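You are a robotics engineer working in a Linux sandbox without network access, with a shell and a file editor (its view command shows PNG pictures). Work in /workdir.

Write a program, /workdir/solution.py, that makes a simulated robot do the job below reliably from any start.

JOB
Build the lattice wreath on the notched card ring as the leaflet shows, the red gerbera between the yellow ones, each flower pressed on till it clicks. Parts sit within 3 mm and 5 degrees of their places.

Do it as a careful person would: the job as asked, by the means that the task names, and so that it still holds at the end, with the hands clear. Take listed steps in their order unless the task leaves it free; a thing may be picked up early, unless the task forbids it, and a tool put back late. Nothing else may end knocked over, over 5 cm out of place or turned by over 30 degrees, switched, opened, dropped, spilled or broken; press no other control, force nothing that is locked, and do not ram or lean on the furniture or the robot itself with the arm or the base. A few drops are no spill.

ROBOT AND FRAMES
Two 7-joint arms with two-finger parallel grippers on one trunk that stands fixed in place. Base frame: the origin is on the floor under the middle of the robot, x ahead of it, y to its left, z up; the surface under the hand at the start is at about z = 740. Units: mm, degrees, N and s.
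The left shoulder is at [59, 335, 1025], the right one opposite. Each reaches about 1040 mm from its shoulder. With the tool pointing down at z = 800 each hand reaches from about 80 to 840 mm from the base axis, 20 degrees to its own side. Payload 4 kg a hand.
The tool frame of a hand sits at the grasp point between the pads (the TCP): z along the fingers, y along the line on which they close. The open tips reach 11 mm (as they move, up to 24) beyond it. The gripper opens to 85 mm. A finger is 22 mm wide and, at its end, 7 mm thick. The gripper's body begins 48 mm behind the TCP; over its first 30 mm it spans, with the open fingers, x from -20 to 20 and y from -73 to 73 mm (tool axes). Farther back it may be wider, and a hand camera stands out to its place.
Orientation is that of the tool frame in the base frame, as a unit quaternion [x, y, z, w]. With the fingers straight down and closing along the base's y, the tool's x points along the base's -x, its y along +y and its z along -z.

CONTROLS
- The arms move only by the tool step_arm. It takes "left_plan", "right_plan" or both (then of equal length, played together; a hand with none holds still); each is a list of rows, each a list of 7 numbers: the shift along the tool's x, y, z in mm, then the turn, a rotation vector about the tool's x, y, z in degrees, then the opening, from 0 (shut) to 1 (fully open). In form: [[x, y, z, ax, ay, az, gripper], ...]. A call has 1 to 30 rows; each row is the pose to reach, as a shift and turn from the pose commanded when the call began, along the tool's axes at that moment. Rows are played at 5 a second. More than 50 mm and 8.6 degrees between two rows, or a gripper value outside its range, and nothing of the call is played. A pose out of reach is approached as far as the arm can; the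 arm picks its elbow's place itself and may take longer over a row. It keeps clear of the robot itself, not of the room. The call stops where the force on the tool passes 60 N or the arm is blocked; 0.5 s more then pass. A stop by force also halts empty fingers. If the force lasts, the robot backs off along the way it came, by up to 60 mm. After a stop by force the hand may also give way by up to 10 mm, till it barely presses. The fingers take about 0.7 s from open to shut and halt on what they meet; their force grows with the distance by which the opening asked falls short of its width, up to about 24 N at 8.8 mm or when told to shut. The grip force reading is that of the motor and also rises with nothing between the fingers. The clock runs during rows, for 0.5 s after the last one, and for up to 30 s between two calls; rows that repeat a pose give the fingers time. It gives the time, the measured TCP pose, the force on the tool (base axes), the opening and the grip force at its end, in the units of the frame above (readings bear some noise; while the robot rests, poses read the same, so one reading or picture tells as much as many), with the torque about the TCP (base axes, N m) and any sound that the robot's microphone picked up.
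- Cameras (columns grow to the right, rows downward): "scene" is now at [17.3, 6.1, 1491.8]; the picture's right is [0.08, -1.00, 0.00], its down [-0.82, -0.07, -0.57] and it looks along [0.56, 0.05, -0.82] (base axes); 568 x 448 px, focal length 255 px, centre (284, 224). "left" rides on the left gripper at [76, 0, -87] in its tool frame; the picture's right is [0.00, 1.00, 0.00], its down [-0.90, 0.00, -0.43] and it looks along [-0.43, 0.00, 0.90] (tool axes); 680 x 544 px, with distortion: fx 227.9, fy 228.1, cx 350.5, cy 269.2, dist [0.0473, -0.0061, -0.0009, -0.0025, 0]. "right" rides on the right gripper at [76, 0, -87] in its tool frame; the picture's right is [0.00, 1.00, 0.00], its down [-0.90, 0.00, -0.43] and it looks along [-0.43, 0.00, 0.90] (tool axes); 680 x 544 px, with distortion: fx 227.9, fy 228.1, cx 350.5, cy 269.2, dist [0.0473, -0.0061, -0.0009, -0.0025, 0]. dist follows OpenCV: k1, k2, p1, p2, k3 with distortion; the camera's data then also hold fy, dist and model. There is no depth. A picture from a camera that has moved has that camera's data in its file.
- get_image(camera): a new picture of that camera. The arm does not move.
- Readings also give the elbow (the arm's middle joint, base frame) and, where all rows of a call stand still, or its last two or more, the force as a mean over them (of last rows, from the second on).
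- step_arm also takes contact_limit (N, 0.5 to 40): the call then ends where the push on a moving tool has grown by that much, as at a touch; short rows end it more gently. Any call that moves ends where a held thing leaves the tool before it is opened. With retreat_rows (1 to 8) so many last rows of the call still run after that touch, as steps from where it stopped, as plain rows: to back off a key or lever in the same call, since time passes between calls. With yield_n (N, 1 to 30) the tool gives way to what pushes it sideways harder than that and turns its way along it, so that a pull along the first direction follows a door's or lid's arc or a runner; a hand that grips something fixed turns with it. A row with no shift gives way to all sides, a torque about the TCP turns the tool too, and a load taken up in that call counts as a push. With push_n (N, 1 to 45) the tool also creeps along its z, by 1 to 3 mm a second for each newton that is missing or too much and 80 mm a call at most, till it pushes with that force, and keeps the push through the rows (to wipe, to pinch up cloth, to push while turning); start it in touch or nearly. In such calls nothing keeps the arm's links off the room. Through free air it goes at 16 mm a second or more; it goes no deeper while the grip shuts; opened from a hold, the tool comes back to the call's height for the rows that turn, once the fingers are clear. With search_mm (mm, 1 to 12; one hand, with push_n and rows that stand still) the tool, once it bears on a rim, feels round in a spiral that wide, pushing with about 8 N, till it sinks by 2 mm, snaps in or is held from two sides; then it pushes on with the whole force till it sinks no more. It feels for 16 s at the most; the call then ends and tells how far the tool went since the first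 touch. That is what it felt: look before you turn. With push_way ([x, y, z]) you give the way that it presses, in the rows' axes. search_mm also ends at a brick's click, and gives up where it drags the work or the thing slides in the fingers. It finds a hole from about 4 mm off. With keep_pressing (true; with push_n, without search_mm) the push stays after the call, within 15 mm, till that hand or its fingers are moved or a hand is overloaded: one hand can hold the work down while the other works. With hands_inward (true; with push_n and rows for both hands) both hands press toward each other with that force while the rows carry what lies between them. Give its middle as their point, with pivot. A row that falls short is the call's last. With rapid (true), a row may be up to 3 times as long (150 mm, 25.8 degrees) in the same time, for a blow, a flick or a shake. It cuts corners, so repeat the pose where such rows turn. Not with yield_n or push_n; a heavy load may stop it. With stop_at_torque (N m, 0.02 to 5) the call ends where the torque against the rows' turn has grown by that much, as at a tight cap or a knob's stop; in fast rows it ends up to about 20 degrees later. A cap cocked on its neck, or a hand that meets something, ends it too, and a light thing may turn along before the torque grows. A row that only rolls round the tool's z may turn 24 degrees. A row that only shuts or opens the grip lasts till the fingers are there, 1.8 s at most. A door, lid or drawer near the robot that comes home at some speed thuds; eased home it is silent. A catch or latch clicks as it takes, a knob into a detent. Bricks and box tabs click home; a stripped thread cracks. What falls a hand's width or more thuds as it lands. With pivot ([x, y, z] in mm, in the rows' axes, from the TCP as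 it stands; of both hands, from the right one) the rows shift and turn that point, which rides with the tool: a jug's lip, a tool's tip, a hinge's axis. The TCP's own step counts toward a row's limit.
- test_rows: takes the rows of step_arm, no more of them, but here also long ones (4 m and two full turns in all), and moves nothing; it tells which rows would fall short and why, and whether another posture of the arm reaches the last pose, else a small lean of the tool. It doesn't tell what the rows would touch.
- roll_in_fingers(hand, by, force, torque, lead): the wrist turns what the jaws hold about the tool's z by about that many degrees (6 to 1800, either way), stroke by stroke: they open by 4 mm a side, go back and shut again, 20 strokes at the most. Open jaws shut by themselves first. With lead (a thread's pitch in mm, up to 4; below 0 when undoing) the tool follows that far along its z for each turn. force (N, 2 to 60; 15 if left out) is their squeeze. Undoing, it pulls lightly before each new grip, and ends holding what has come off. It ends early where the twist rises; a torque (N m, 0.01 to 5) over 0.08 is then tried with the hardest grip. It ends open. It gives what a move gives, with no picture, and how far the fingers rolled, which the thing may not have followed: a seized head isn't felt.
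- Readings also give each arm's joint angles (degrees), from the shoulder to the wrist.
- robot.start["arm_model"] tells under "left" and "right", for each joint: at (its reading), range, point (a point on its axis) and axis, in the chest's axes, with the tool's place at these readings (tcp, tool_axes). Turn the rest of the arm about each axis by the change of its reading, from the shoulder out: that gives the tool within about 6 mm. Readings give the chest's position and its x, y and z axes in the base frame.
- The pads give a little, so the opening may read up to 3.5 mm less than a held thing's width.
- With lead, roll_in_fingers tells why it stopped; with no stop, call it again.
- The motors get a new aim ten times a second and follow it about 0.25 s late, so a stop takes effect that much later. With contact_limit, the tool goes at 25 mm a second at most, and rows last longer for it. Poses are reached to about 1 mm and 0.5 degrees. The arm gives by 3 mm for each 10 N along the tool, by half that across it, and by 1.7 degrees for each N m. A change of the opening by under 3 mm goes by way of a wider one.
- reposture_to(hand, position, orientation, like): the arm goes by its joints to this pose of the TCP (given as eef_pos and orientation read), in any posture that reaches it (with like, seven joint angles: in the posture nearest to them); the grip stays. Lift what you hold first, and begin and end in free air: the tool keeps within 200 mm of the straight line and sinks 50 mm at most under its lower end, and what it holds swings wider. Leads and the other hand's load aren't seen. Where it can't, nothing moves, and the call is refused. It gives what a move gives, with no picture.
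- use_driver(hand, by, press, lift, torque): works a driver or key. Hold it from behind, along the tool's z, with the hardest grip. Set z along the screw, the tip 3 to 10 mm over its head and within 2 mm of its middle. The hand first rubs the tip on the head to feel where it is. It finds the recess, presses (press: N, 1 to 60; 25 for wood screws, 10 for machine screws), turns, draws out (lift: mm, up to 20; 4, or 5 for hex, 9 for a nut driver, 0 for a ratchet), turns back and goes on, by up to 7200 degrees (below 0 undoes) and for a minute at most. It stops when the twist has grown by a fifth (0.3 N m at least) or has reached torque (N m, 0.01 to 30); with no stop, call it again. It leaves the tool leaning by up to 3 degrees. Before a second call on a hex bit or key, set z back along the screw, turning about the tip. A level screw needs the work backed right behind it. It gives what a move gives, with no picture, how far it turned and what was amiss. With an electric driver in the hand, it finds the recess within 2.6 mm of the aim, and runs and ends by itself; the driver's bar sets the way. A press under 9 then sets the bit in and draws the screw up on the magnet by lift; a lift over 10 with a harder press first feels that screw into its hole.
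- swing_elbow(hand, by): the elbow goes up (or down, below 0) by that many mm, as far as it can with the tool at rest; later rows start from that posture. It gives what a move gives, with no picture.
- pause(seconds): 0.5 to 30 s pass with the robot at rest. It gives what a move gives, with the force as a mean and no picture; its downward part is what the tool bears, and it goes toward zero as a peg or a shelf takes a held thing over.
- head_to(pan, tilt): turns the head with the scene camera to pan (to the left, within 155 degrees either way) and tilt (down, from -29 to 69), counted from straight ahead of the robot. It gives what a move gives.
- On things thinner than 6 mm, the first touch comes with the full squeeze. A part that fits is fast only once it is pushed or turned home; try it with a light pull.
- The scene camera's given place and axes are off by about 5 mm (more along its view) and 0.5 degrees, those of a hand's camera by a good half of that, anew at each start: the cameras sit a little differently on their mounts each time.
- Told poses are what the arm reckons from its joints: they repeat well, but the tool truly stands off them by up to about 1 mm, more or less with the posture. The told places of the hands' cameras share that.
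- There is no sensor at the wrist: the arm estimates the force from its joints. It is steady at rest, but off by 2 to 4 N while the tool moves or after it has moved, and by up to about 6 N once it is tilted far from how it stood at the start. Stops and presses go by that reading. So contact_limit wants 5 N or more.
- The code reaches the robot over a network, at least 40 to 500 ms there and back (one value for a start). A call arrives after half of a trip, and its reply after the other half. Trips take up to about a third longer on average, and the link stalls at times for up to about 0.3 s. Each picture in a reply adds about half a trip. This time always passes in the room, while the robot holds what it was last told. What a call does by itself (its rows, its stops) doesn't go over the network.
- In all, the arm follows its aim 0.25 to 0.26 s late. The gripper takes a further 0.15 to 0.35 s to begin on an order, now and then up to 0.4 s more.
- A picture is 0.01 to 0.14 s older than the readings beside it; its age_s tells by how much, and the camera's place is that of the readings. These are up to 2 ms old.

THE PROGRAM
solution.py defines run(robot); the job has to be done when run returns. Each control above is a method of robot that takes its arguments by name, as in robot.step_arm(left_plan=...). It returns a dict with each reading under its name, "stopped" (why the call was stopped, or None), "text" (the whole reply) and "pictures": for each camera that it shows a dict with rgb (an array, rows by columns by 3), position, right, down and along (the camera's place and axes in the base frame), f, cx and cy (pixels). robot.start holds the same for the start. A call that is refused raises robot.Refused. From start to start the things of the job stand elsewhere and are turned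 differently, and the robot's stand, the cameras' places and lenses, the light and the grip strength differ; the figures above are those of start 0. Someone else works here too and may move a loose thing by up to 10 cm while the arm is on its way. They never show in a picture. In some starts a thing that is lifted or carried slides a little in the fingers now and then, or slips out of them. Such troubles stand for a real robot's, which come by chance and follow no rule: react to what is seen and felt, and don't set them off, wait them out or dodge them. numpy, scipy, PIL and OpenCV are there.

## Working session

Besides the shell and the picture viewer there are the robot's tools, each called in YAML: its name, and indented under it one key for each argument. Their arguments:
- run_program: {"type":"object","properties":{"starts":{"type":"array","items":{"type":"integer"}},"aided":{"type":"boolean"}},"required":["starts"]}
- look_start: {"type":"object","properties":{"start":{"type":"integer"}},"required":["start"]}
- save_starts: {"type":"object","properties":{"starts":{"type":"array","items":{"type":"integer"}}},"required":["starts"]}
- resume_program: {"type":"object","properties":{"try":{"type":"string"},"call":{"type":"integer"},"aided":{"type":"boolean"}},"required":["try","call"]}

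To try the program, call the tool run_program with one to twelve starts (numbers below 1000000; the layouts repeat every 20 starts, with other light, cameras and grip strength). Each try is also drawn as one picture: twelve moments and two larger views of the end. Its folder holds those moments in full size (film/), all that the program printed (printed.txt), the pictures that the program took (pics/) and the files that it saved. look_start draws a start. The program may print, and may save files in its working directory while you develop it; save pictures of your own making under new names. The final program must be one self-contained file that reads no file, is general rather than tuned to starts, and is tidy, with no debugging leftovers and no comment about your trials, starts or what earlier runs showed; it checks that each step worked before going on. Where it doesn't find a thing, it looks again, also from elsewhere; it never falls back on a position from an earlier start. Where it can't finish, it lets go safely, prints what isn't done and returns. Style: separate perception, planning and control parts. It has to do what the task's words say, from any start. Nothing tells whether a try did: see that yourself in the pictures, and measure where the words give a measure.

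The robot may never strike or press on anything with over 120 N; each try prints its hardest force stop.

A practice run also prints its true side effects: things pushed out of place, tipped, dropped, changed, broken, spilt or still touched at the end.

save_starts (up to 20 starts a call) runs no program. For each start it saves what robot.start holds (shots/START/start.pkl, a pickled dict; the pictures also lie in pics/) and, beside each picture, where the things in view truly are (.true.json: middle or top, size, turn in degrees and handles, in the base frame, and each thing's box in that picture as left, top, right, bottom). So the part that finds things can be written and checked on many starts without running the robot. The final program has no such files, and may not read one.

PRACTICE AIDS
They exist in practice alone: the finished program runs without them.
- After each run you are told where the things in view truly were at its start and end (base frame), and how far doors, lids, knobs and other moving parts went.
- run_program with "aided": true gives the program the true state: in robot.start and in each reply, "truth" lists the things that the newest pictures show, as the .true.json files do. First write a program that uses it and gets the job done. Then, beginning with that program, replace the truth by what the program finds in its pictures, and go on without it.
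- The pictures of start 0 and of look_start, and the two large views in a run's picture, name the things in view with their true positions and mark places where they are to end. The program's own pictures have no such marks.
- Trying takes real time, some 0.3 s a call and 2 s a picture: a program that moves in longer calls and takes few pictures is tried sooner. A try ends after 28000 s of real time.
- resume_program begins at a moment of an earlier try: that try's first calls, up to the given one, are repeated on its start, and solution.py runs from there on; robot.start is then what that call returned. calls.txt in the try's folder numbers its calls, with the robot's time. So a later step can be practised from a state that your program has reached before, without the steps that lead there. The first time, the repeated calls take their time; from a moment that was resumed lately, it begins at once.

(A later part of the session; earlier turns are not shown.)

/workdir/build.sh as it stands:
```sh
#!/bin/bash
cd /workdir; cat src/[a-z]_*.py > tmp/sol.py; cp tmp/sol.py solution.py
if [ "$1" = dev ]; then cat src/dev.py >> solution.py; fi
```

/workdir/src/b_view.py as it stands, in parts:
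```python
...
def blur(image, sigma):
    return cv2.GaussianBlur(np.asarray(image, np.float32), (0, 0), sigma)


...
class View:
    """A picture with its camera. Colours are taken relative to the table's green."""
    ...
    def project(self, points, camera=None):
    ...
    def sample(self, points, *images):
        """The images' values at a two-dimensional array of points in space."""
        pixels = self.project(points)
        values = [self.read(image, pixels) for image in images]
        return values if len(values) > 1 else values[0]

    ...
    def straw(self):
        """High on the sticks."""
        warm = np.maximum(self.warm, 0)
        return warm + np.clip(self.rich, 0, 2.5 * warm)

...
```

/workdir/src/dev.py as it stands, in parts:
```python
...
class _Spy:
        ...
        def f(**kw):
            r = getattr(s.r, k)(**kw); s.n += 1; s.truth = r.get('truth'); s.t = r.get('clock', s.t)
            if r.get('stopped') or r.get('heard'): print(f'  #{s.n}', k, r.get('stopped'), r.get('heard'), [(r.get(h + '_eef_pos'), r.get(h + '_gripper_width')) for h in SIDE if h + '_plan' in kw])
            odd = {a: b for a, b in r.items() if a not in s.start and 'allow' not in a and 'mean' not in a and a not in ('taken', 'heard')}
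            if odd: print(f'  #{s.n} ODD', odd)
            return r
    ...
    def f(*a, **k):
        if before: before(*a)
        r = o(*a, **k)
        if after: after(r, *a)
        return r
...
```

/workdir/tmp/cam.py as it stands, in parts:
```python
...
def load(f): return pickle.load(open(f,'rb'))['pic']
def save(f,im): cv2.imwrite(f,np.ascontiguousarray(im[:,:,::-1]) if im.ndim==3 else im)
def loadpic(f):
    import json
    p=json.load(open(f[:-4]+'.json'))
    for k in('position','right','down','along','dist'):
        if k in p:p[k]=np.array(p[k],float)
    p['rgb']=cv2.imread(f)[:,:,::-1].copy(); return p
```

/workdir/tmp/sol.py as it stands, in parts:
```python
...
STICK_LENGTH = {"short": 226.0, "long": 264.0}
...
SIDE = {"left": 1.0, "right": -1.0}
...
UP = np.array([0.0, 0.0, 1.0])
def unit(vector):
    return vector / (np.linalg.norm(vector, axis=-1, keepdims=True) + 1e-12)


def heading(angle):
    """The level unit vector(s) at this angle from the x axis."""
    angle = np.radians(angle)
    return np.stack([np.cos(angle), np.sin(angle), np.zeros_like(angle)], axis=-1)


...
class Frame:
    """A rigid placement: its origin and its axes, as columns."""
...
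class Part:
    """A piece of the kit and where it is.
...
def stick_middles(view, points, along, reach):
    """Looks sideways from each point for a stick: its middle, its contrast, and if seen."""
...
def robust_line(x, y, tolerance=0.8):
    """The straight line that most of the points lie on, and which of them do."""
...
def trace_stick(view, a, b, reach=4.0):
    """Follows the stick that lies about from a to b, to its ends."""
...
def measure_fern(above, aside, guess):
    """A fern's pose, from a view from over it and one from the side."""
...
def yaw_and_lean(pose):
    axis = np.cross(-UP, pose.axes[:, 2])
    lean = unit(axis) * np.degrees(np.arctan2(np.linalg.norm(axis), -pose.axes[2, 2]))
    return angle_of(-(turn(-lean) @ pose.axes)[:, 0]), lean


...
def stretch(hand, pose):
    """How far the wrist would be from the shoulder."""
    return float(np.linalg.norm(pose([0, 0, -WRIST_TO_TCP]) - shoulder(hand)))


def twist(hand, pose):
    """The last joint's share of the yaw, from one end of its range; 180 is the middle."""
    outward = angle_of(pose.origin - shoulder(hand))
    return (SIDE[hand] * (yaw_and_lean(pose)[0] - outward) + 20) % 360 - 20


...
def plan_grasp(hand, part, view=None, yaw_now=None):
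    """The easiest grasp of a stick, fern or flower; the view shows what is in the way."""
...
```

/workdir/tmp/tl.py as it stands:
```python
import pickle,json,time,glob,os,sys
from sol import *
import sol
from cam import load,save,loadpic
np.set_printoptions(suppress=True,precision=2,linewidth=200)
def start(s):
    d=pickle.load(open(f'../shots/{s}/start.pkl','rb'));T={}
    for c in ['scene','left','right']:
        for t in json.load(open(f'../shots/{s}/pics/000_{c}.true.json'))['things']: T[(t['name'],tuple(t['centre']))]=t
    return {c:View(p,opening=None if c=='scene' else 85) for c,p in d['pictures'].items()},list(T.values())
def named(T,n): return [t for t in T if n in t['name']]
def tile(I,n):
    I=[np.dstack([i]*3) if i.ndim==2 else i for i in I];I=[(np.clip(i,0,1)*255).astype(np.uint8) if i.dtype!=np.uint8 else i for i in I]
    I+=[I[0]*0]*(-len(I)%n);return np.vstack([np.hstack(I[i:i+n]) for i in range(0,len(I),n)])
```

```bash
cd /workdir && ./build.sh dev && cat >> tmp/tl.py <<'EOF'
def looks(run):
    """list of dicts with 'view' (lazy) for a run folder"""
    d=glob.glob(f'../runs/{run}*')[0]
    L=pickle.load(open(d+'/log.pkl','rb'))
    F={h:sorted([f for f in glob.glob(d+f'/pics/*_{h}.png') if not f.split('/')[-1].startswith('000')],key=lambda f:int(f.split('/')[-1].split('_')[0])) for h in SIDE}
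    k={h:0 for h in SIDE}
    for l in L:
        h=l['hand']
        j=k[h]
        while j<len(F[h]) and np.abs(np.array(json.load(open(F[h][j][:-4]+'.json'))['position'])-l['told']).max()>0.2: j+=1
        if j<len(F[h]): l['file']=F[h][j];k[h]=j+1
        else: l['file']=None
    return {l['n']:l for l in L}
def V(l): return View(loadpic(l['file']),l['mount'],l['he'],l['w'])
def G(l): k,f,n=l['guess'];return Part(k,Frame(*f),n)
def RG(l): return Frame(*l['ring'])
def draw(v,P,im=None,c=(255,0,0),s=1):
    im=cv2.resize(v.rgb,None,fx=s,fy=s,interpolation=cv2.INTER_CUBIC) if im is None else im
    px=(v.project(np.array(P,float))+.5)*s-.5
    for p in px.reshape(-1,2): cv2.circle(im,tuple((p*16).round().astype(int)),24,c,-1,cv2.LINE_AA,4)
    return im
def tstick(t):
    L=STICK_LENGTH['long' if 'long' in t['name'] else 'short'];c=np.array(t['centre'],float);h=heading(float(t['yaw']));return c-h*L/2,c+h*L/2
EOF
cd tmp && cat > t1.py <<'EOF'
from tl import *
L=looks('008')
for n,l in list(L.items())[12:24]: print(n,l['where'],l['file'],l['told'],l['guess'] and (l['guess'][0],l['guess'][1][0],l['guess'][2]))
ims=[]
for n in (35,53,55):
    v=V(L[n]); ims.append(v.rgb)
save('o.png',tile(ims,2))
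print(named(L[55]['truth'],'rack'),named(L[55]['truth'],'stick'))
EOF
python t1.py
```

```text
35 ['fetch_stick', 'candidates', 'overviews'] ../runs/008_start0/pics/044_right.png [ 470.3 -211.  1077.4] None
37 ['lay_stick', 'fetch_stick', 'inspect'] ../runs/008_start0/pics/046_right.png [335.2 -59.8 952.1] ('long', array([ 362.76, -153.25,  750.  ]), 274.47187551628616)
39 ['lay_stick', 'fetch_stick', 'inspect'] ../runs/008_start0/pics/049_right.png [ 307.5 -154.6  952.4] ('long', array([ 362.76, -153.25,  750.  ]), 274.47187551628616)
45 ['<module>', 'lay_stick', 'watch_ring'] ../runs/008_start0/pics/056_right.png [396.6  54.1 918.5] ('long', array([ 362.76, -153.25,  750.  ]), 274.47187551628616)
51 ['<module>', 'lay_stick', 'watch_ring'] ../runs/008_start0/pics/064_right.png [282.6  65.  937. ] ('long', array([ 362.76, -153.25,  750.  ]), 274.47187551628616)
53 ['lay_stick', 'fetch_stick', 'inspect'] ../runs/008_start0/pics/066_right.png [386.1 -86.5 953.1] ('long', array([ 363.28, -180.92,  750.  ]), 274.928687594016)
55 ['lay_stick', 'fetch_stick', 'inspect'] ../runs/008_start0/pics/069_right.png [ 418.6 -179.6  952.3] ('long', array([ 363.28, -180.92,  750.  ]), 274.928687594016)
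61 ['fetch_stick', 'candidates', 'overviews'] ../runs/008_start0/pics/076_right.png [ 362.6 -141.2 1077.6] ('long', array([ 363.28, -180.92,  750.  ]), 274.928687594016)
63 ['lay_stick', 'fetch_stick', 'inspect'] ../runs/008_start0/pics/079_right.png [337.4 -33.2 953.1] ('long', array([ 364.51, -126.46,  750.  ]), 267.07681027306074)
65 ['lay_stick', 'fetch_stick', 'inspect'] ../runs/008_start0/pics/081_right.png [ 309.4 -127.   952.9] ('long', array([ 364.51, -126.46,  750.  ]), 267.07681027306074)
68 ['lay_stick', 'fetch_stick', 'inspect'] ../runs/008_start0/pics/085_right.png [389.3 -89.5 952.7] ('long', array([ 366.22, -183.73,  750.  ]), 271.88620266409674)
70 ['lay_stick', 'fetch_stick', 'inspect'] ../runs/008_start0/pics/087_right.png [ 421.9 -183.4  952.6] ('long', array([ 366.22, -183.73,  750.  ]), 271.88620266409674)
[] [{'name': 'long lattice stick', 'centre': [365.0, -125.0, 757.0], 'size': [264.0, 7.0, 7.0], 'yaw': 1.0, 'tilt': 0, 'foot_top_z': [753.0, 760.0]}, {'name': 'long lattice stick', 'centre': [397.0, 49.0, 748.0], 'size': [264.0, 7.0, 7.0], 'yaw': -90.0, 'tilt': 0, 'foot_top_z': [745.0, 752.0]}, {'name': 'long lattice stick', 'centre': [366.0, -179.0, 757.0], 'size': [264.0, 7.0, 7.0], 'yaw': 1.0, 'tilt': 0, 'foot_top_z': [753.0, 760.0]}, {'name': 'short lattice stick', 'centre': [368.0, -287.0, 757.0], 'size': [226.0, 7.0, 7.0], 'yaw': 1.0, 'tilt': 0, 'foot_top_z': [753.0, 760.0]}, {'name': 'short lattice stick', 'centre': [635.0, -183.0, 743.0], 'size': [226.0, 7.0, 7.0], 'yaw': 111.0, 'tilt': 0, 'foot_top_z': [740.0, 747.0]}, {'name': 'long lattice stick', 'centre': [367.0, -206.0, 757.0], 'size': [264.0, 7.0, 7.0], 'yaw': 1.0, 'tilt': 0, 'foot_top_z': [753.0, 760.0]}, {'name': 'long lattice stick', 'centre': [367.0, -233.0, 757.0], 'size': [264.0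, 7.0, 7.0], 'yaw': 1.0, 'tilt': 0, 'foot_top_z': [753.0, 760.0]}, {'name': 'long lattice stick', 'centre': [368.0, -260.0, 757.0], 'size': [264.0, 7.0, 7.0], 'yaw': 1.0, 'tilt': 0, 'foot_top_z': [753.0, 760.0]}, {'name': 'short lattice stick', 'centre': [369.0, -341.0, 757.0], 'size': [226.0, 7.0, 7.0], 'yaw': 1.0, 'tilt': 0, 'foot_top_z': [753.0, 760.0]}, {'name': 'short lattice stick', 'centre': [441.0, -473.0, 743.0], 'size': [226.0, 7.0, 7.0], 'yaw': 166.0, 'tilt': 0, 'foot_top_z': [740.0, 747.0]}]
```

View /workdir/tmp/o.png

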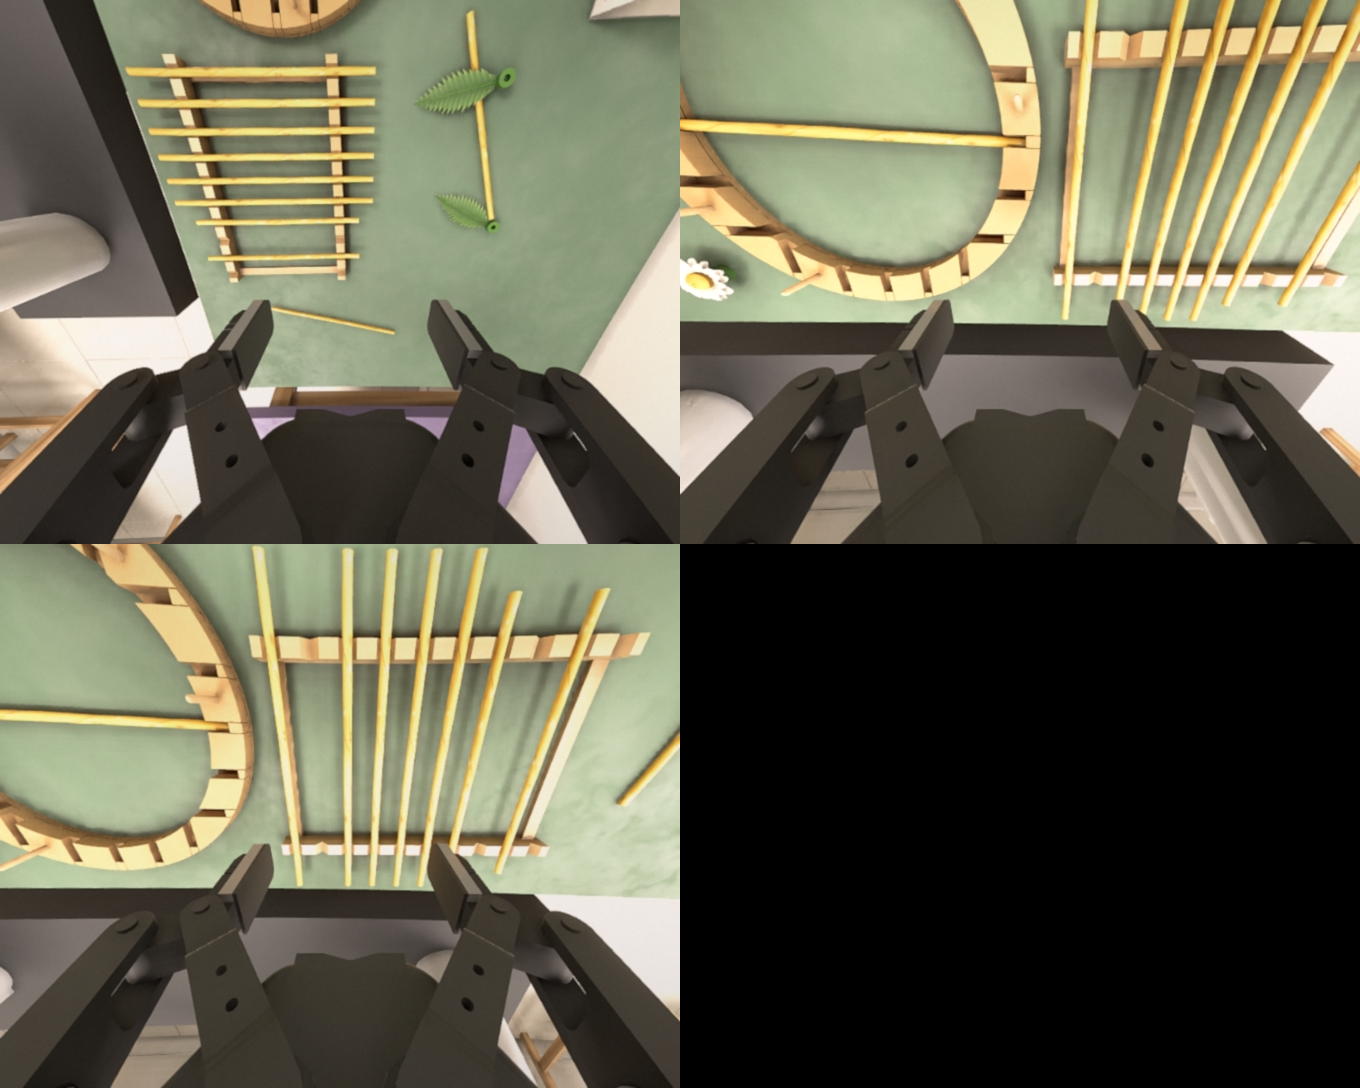

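```bash
cd /workdir/tmp && cat > t1.py <<'EOF'
from tl import *
L=looks('008')
ims=[]
g=G(L[55])
for n in (53,55):
    v=V(L[n]); im=None
    for t in named(L[55]['truth'],'stick'):
        a,b=tstick(t); im=draw(v,np.linspace(a,b,20)-UP*.5,im,s=3)
    tr=trace_stick(v,*g.ends,reach=11)
    print(tr)
    im=draw(v,np.linspace(*tr.ends,15),im,c=(0,0,255),s=3)
    ims.append(im[:1100,750:1750])
    ims.append(cv2.resize(v.straw,None,fx=3,fy=3)[:1100,750:1750])
save('o.png',tile(ims,4))
EOF
python t1.py
```

```text
Trace(ends=array([[ 263.78, -181.22,  749.1 ],
       [ 474.27, -179.62,  750.57]]), ends_seen=(False, False), yellowness=1.7137250900268555)
Trace(ends=array([[ 226.17, -177.18,  750.  ],
       [ 503.14, -173.09,  750.  ]]), ends_seen=(True, False), yellowness=1.4166370630264282)
```

View /workdir/tmp/o.png

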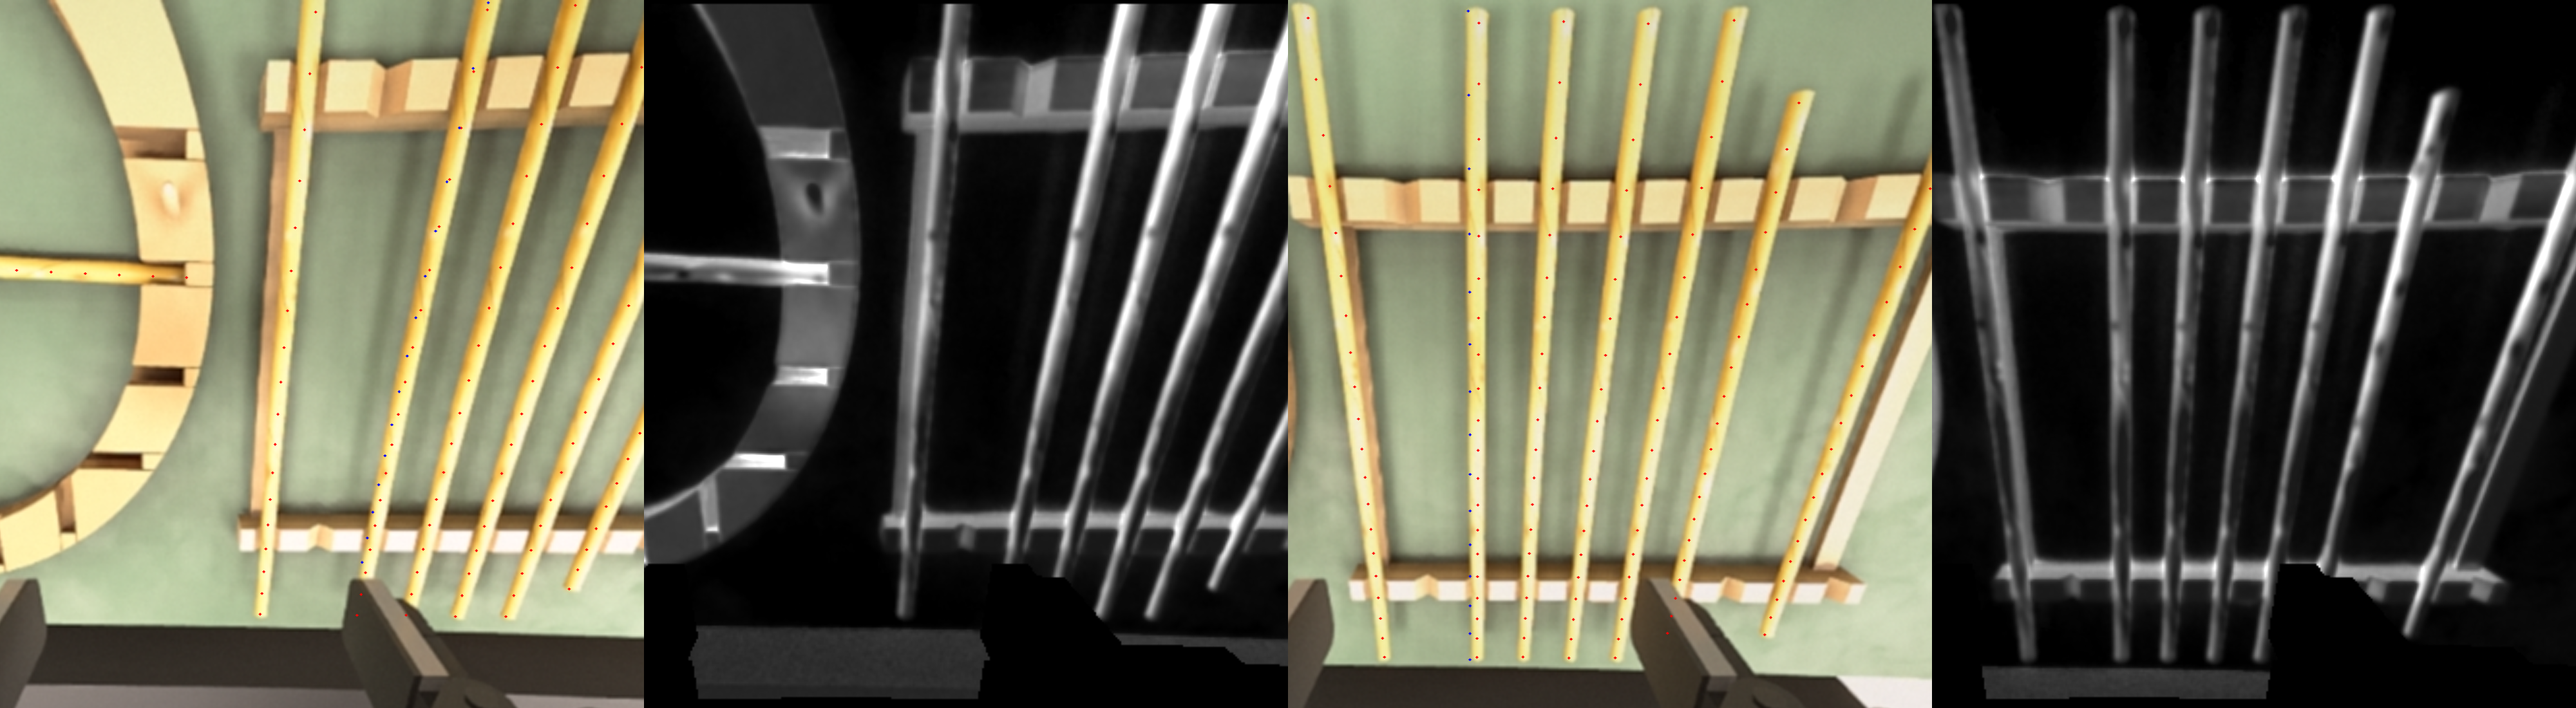

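```bash
cd /workdir/tmp && cat > t1.py <<'EOF'
from tl import *
L=looks('008')
g=G(L[55]);v=V(L[55])
a,b=g.ends;print(a,b,v.camera.origin)
middle, along, half = (a + b) / 2, unit(b - a), np.linalg.norm(b - a) / 2
for span in (11,2.5):
    stations = np.arange(-half, half, 3.0)
    points = middle + np.outer(stations, along)
    middles, contrast, seen = stick_middles(v, points, along, span)
    print(middles[::4,1],contrast[::4])
    found = seen & (contrast > max(0.06, 0.4 * np.percentile(contrast, 85)))
    across = unit(np.cross(along, middle - v.camera.origin))
    (slope, shift), on_line = robust_line(stations[found], (middles - points)[found] @ across)
    print(slope,shift,on_line.sum(),found.sum())
    middle, along = middle + across * shift, unit(along + across * slope)
P=np.array([[[x,y,756.5] for y in np.arange(-187,-170,.5)] for x in (280,350,470)])
print(v.sample(P,v.straw))
print(v.sample(P,v.rgb)[1].T)
EOF
python t1.py
```

```text
[ 225.86 -184.09  750.  ] [ 500.71 -177.75  750.  ] [ 417.36 -179.58  957.03]
[-181.39 -181.03 -178.84 -177.73 -177.05 -176.06 -176.14 -176.73 -175.65 -175.2  -174.43 -174.55 -174.82 -177.43 -177.87 -177.21 -177.07 -174.06 -174.16 -172.28 -173.67 -176.01 -176.18] [0.12 0.17 0.18 0.09 0.21 0.18 0.14 0.15 0.08 0.09 0.06 0.09 0.11 0.27 0.33 0.31 0.19 0.18 0.25 0.22 0.15 0.2  0.21]
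-0.008315117092415017 5.687946750360842 32 77
[-179.26 -180.08 -178.83 -177.73 -177.06 -176.07 -176.12 -176.71 -175.65 -175.19 -174.44 -174.55 -174.91 -177.42 -177.78 -177.19 -177.24 -174.09 -174.14 -172.28 -173.61 -176.   -176.23] [0.   0.   0.18 0.09 0.21 0.18 0.14 0.15 0.08 0.09 0.06 0.09 0.11 0.27 0.   0.31 0.   0.18 0.25 0.22 0.15 0.2  0.  ]
7.903182251412494e-06 0.0755863598217305 41 67
[[0.21 0.26 0.31 0.36 0.37 0.34 0.3  0.24 0.19 0.17 0.14 0.15 0.16 0.2  0.25 0.31 0.38 0.44 0.5  0.5  0.5  0.47 0.42 0.36 0.3  0.24 0.2  0.16 0.14 0.13 0.12 0.11 0.11 0.1 ]
 [0.04 0.04 0.05 0.06 0.07 0.09 0.12 0.15 0.17 0.16 0.15 0.13 0.11 0.11 0.11 0.1  0.1  0.1  0.11 0.11 0.15 0.18 0.21 0.23 0.24 0.22 0.18 0.14 0.09 0.07 0.04 0.04 0.03 0.03]
 [0.02 0.02 0.03 0.03 0.04 0.04 0.04 0.04 0.05 0.05 0.06 0.08 0.12 0.16 0.17 0.18 0.18 0.18 0.19 0.2  0.22 0.25 0.29 0.34 0.39 0.46 0.52 0.55 0.52 0.44 0.32 0.19 0.1  0.06]]
[[143 141 140 140 140 140 141 150 162 189 212 231 241 245 245 245 245 244 245 246 246 243 233 218 195 176 161 155 151 150 148 148 148 150]
 [148 146 144 143 143 141 139 146 155 179 201 221 232 236 238 238 237 237 238 239 238 235 226 211 190 173 161 157 155 154 153 154 156 158]
 [119 117 116 115 114 111 108 110 116 138 158 178 190 197 201 202 201 200 196 191 183 175 162 148 130 120 116 117 121 122 123 124 126 128]]
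```

```bash
cd /workdir/tmp && cat > t1.py <<'EOF'
from tl import *
L=looks('008')
g=G(L[55]);v=V(L[55])
print(v.project(np.array([[x,-179,756.5] for x in (280,350,470)])))
for r in (40,150,200,260): print(r);print(v.rgb[r,338:360].T);print(v.straw[r,338:360])
from PIL import Image
im=Image.open(L[55]['file']);print(im.mode,im.info,np.array(im)[200,338:360].T)
save('o.png',np.hstack([cv2.resize(i[130:260,300:420],None,fx=6,fy=6,interpolation=cv2.INTER_NEAREST) for i in (v.rgb,tile([v.straw],1))]))
EOF
python t1.py
```

```text
[[346.09 305.87]
 [347.55 242.3 ]
 [350.97  72.11]]
40
[[138 139 141 159 196 223 231 232 232 231 231 231 230 226 197 153 132 129 129 132 134 136]
 [148 148 144 150 176 202 214 221 224 223 224 224 224 217 189 150 134 135 137 140 143 146]
 [117 116 109 101 104 112 121 135 149 157 164 164 162 156 134 106 100 104 108 111 113 115]]
[0.03 0.05 0.13 0.3  0.45 0.51 0.47 0.38 0.3  0.24 0.2  0.2  0.2  0.22 0.23 0.21 0.13 0.07 0.04 0.03 0.03 0.03]
150
[[121 119 120 129 165 215 237 243 243 240 240 242 244 228 169 122 113 114 114 118 120 123]
 [125 123 121 121 146 190 212 226 234 233 233 235 235 218 158 116 113 117 118 122 126 130]
 [100  98  93  83  87 106 116 129 139 143 148 154 158 146 101  77  84  91  92  96  99 102]]
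[0.05 0.06 0.12 0.28 0.45 0.53 0.53 0.47 0.41 0.36 0.33 0.3  0.29 0.3  0.33 0.28 0.16 0.09 0.07 0.06 0.05 0.04]
200
[[138 135 135 138 147 179 223 242 241 243 246 246 243 219 152 125 128 132 134 138 141 147]
 [147 142 141 141 144 164 196 213 215 224 233 236 235 212 148 126 131 136 140 144 148 155]
 [117 113 112 109  99  97 108 114 117 132 144 147 148 137  95  91 105 111 113 116 119 126]]
[0.02 0.03 0.05 0.11 0.25 0.44 0.54 0.58 0.54 0.46 0.39 0.36 0.34 0.32 0.29 0.17 0.07 0.04 0.04 0.03 0.03 0.03]
260
[[157 155 154 155 160 182 223 241 244 246 245 246 240 206 158 141 141 141 142 144 150 156]
 [165 161 159 158 157 172 207 227 233 238 238 238 229 195 151 139 142 144 147 150 155 162]
 [134 131 129 127 117 114 133 151 173 197 204 201 186 150 112 108 114 116 118 121 126 132]]
[0.03 0.04 0.05 0.07 0.17 0.3  0.34 0.3  0.19 0.11 0.11 0.11 0.12 0.16 0.17 0.12 0.07 0.06 0.05 0.04 0.04 0.04]
RGB {} [[138 135 135 138 147 179 223 242 241 243 246 246 243 219 152 125 128 132 134 138 141 147]
 [147 142 141 141 144 164 196 213 215 224 233 236 235 212 148 126 131 136 140 144 148 155]
 [117 113 112 109  99  97 108 114 117 132 144 147 148 137  95  91 105 111 113 116 119 126]]
```

View /workdir/tmp/o.png

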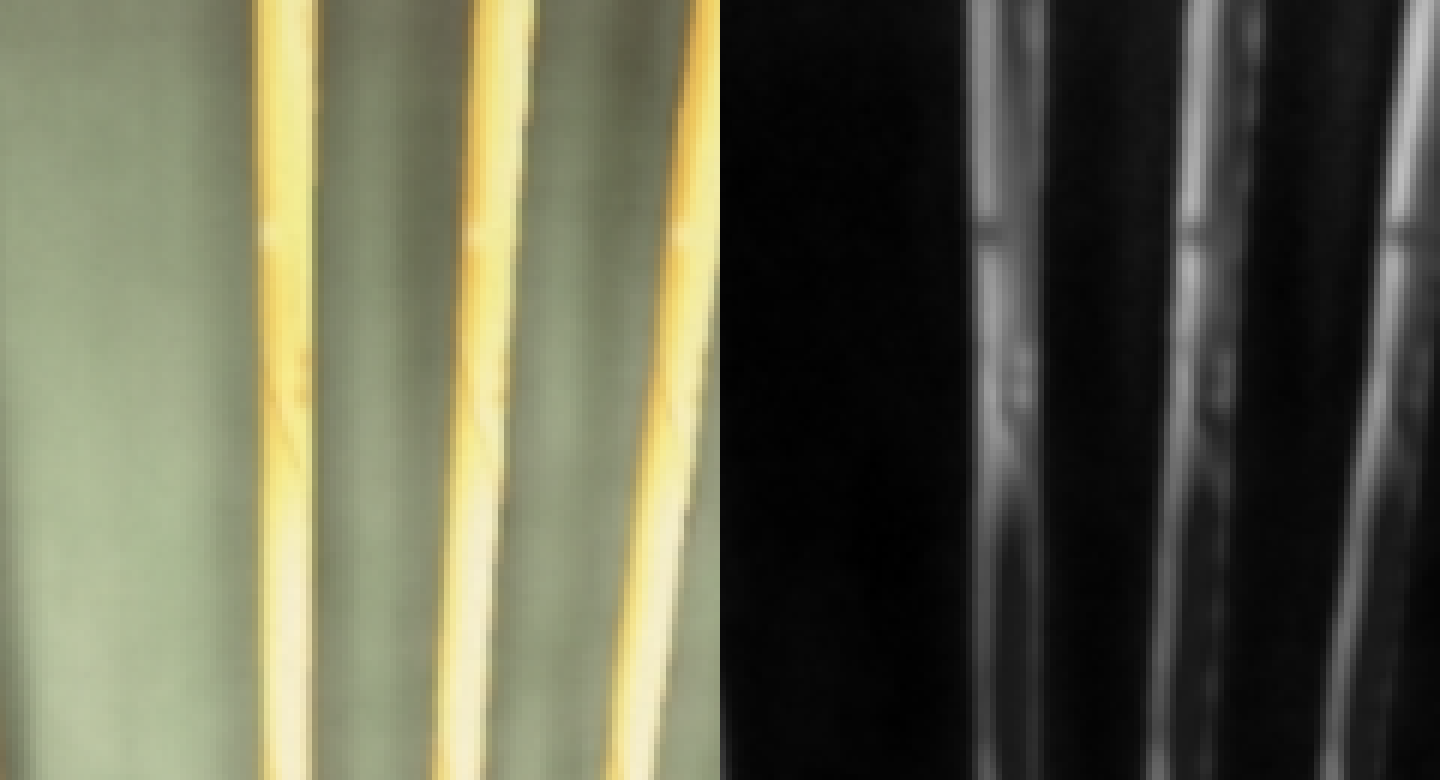

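```bash
cd /workdir/tmp && sed -n '203,231p' ../runs/008_start0/calls.txt | cut -c1-420; cat > t1.py <<'EOF'
from tl import *
L=looks('008')
ns=[n for n in L if 203<n<226];print(ns,[L[n]['guess'] for n in ns][:4])
save('o.png',tile([V(L[n]).rgb[:400] for n in ns],3))
f=measure_fern(V(L[224]),V(L[222]),G(L[224]));g=plan_grasp('right',f,V(L[224]));print(f,g,yaw_and_lean(g.pose),twist('right',g.pose),stretch('right',g.pose))
EOF
python t1.py
```

```text
203 306.4 s step_arm
204 306.5 s get_image
205 308.0 s step_arm
206 308.2 s get_image
207 311.5 s step_arm
208 311.7 s get_image
209 314.7 s step_arm
210 314.9 s get_image
211 316.4 s step_arm
212 316.5 s get_image
213 318.1 s step_arm
214 318.2 s get_image
215 321.0 s step_arm
216 321.1 s get_image
217 322.6 s step_arm
218 322.8 s get_image
219 325.1 s step_arm
220 325.2 s get_image
221 329.7 s step_arm
222 329.8 s get_image
223 332.0 s step_arm
224 332.1 s get_image
225 334.4 s step_arm
226 336.0 s step_arm
227 340.1 s step_arm
228 340.2 s get_image
229 343.2 s step_arm
230 343.4 s get_image
231 344.9 s step_arm
[204, 206, 208, 210, 212, 214, 216, 218, 220, 222, 224] [('short', (array([ 441.44, -184.62,  753.11]), array([[ 1.  , -0.  ,  0.08],
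       [ 0.  ,  1.  ,  0.  ],
       [-0.08,  0.  ,  1.  ]])), 128.27380226902594), ('short', (array([ 441.44, -184.62,  753.11]), array([[ 1.  , -0.  ,  0.08],
       [ 0.  ,  1.  ,  0.  ],
       [-0.08,  0.  ,  1.  ]])), 128.27380226902594), ('short', (array([ 441.44, -184.62,  753.11]), array([[ 1.  , -0.  ,  0.08],
       [ 0.  ,  1.  ,  0.  ],
       [-0.08,  0.  ,  1.  ]])), 128.27380226902594), ('short', (array([ 290.83, -223.79,  750.  ]), array([[-0., -1.,  0.],
       [ 1., -0.,  0.],
       [ 0.,  0.,  1.]])), 242.27894024424904)]
Part(kind='fern', frame=Frame(origin=array([ 642.87, -133.8 ,  751.67]), axes=array([[-0.97,  0.18, -0.15],
       [-0.18, -0.98, -0.03],
       [-0.16,  0.  ,  0.99]])), length=0.0) Grasp(pose=Frame(origin=array([ 642.18, -133.93,  777.31]), axes=array([[-0.98, -0.18,  0.  ],
       [-0.18,  0.98,  0.  ],
       [ 0.  ,  0.  , -1.  ]])), opening=32.0, width=16.0, cost=np.float64(35.87318979525967)) (10.499999999999998, array([ 0., -0.,  0.])) 8.52345910789672 620.0090998832704
```

View /workdir/tmp/o.png

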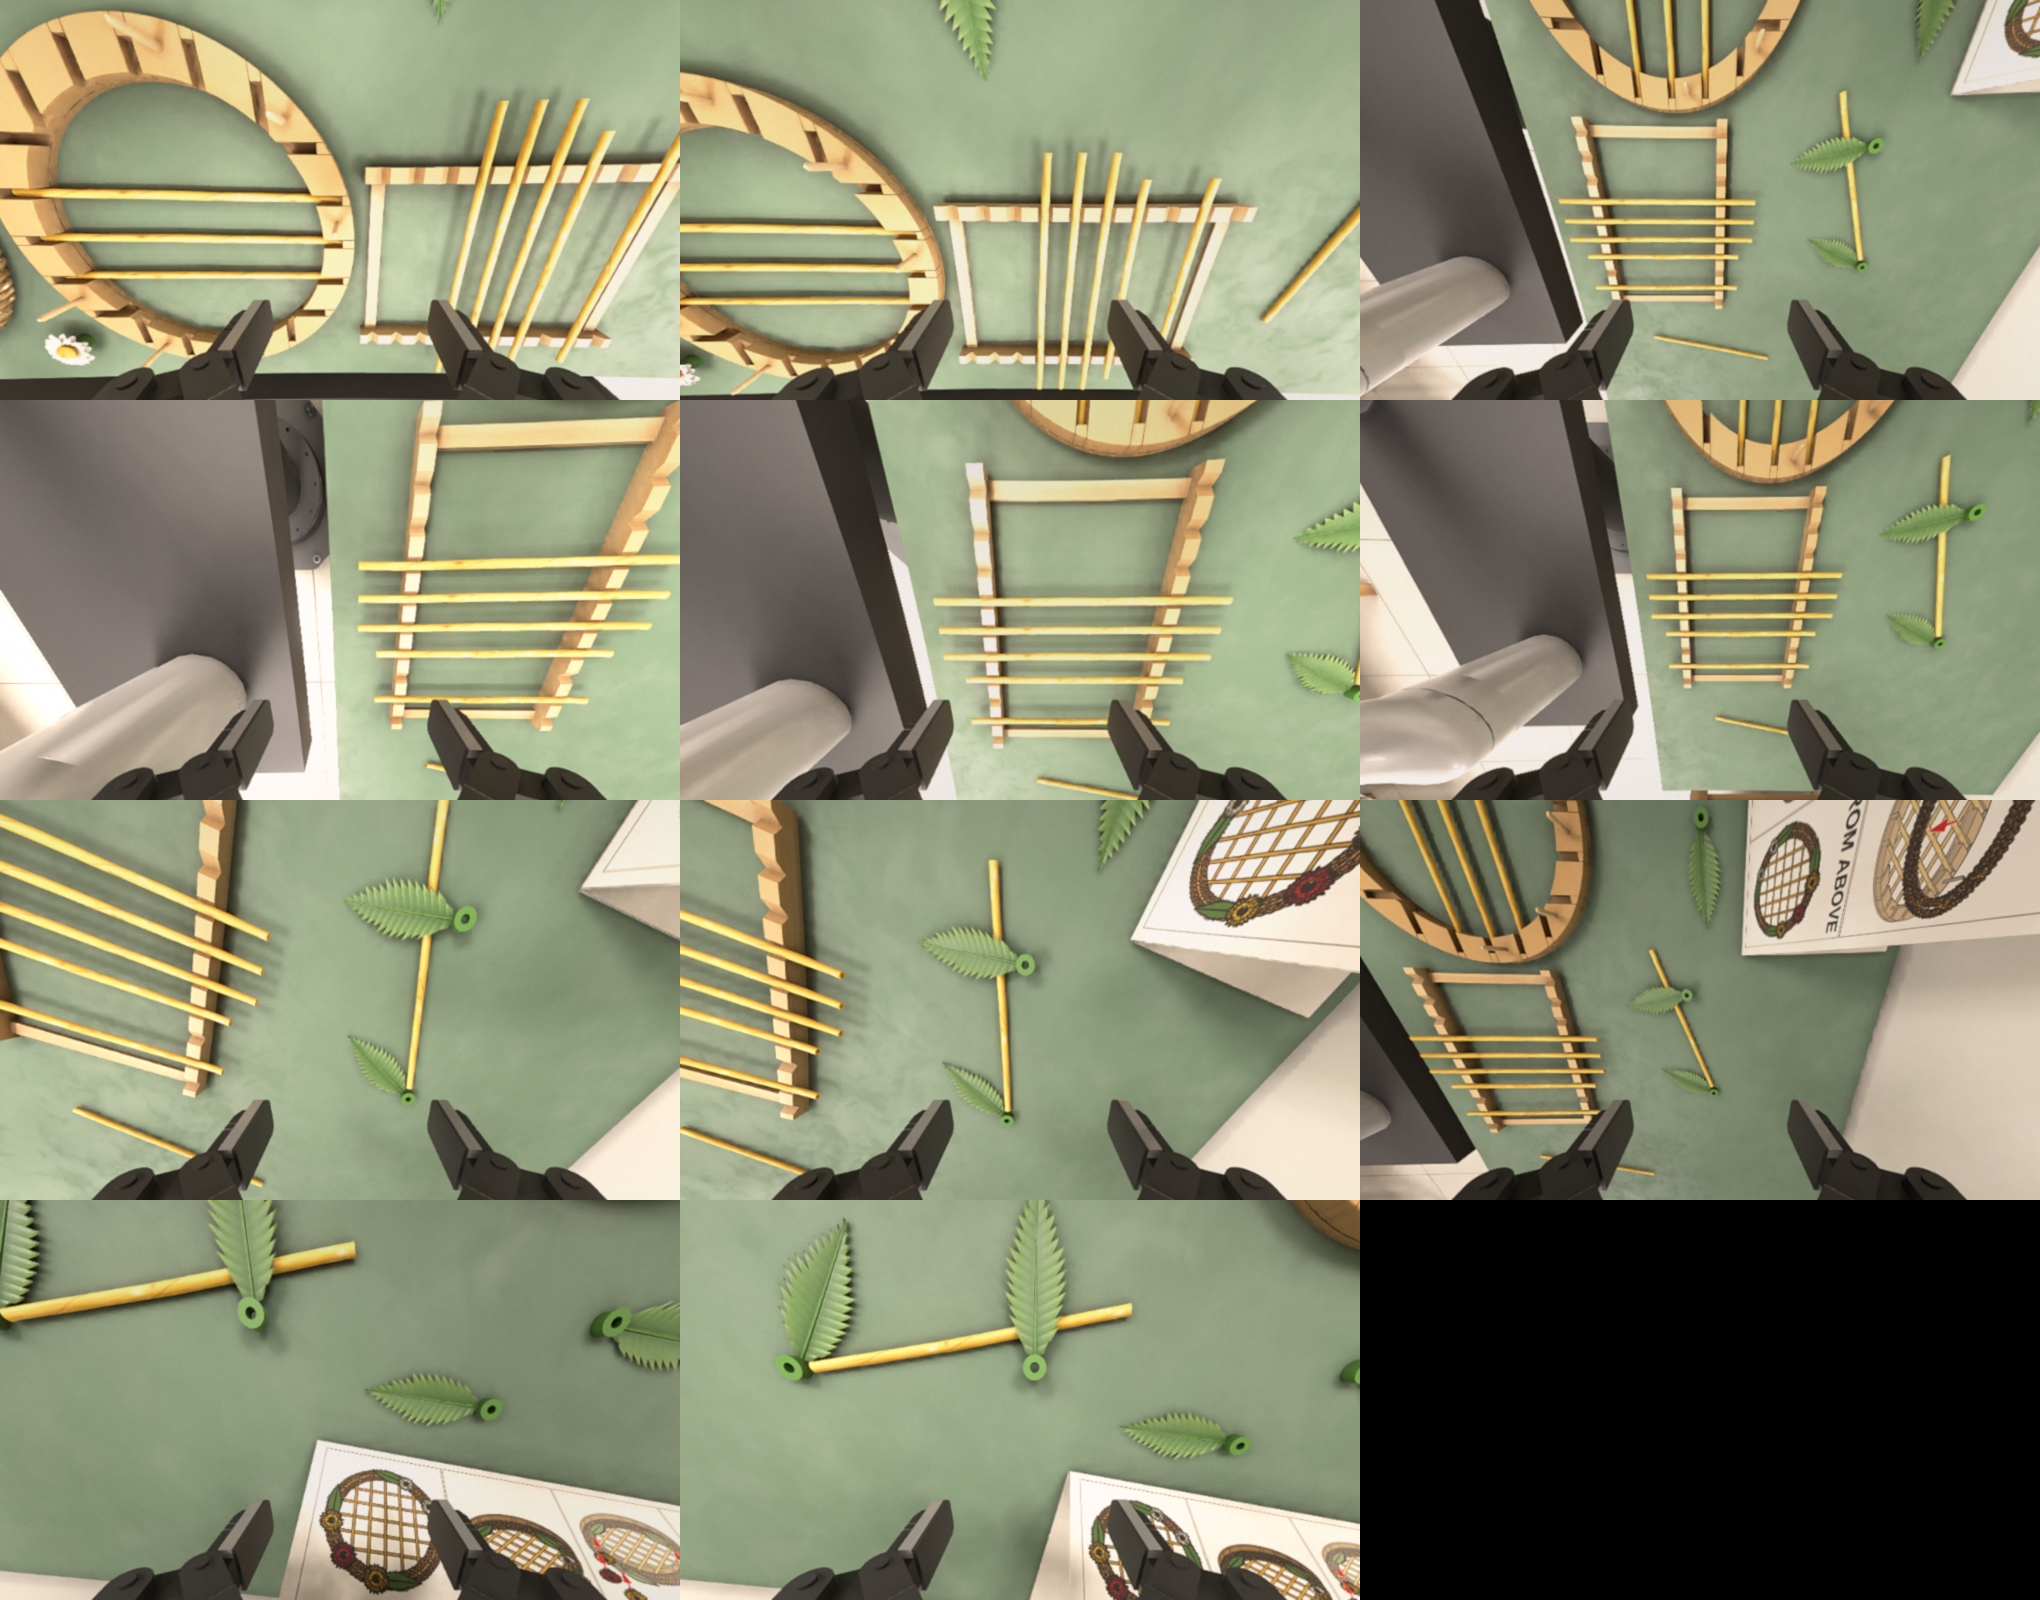

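```bash
cd /workdir/tmp
cat > t1.py <<'EOF'
from tl import *
ims=[]
for s in (3,8,19,1,14,6):
    v=start(s)[0]['right']
    f=blur(2*v.rgb[...,0].astype(float)-v.rgb[...,2],0.6)
    lv=np.median(f[v.bare>0.9]);print(s,lv)
    ims+= [v.rgb[:340,150:],((f/lv-0.5)/2)[:340,150:],v.straw[:340,150:]]
save('o.png',tile(ims,3))
EOF
python t1.py
```

```text
3 213.82678
8 147.64578
19 86.57175
1 120.946915
14 133.81468
6 152.19919
```

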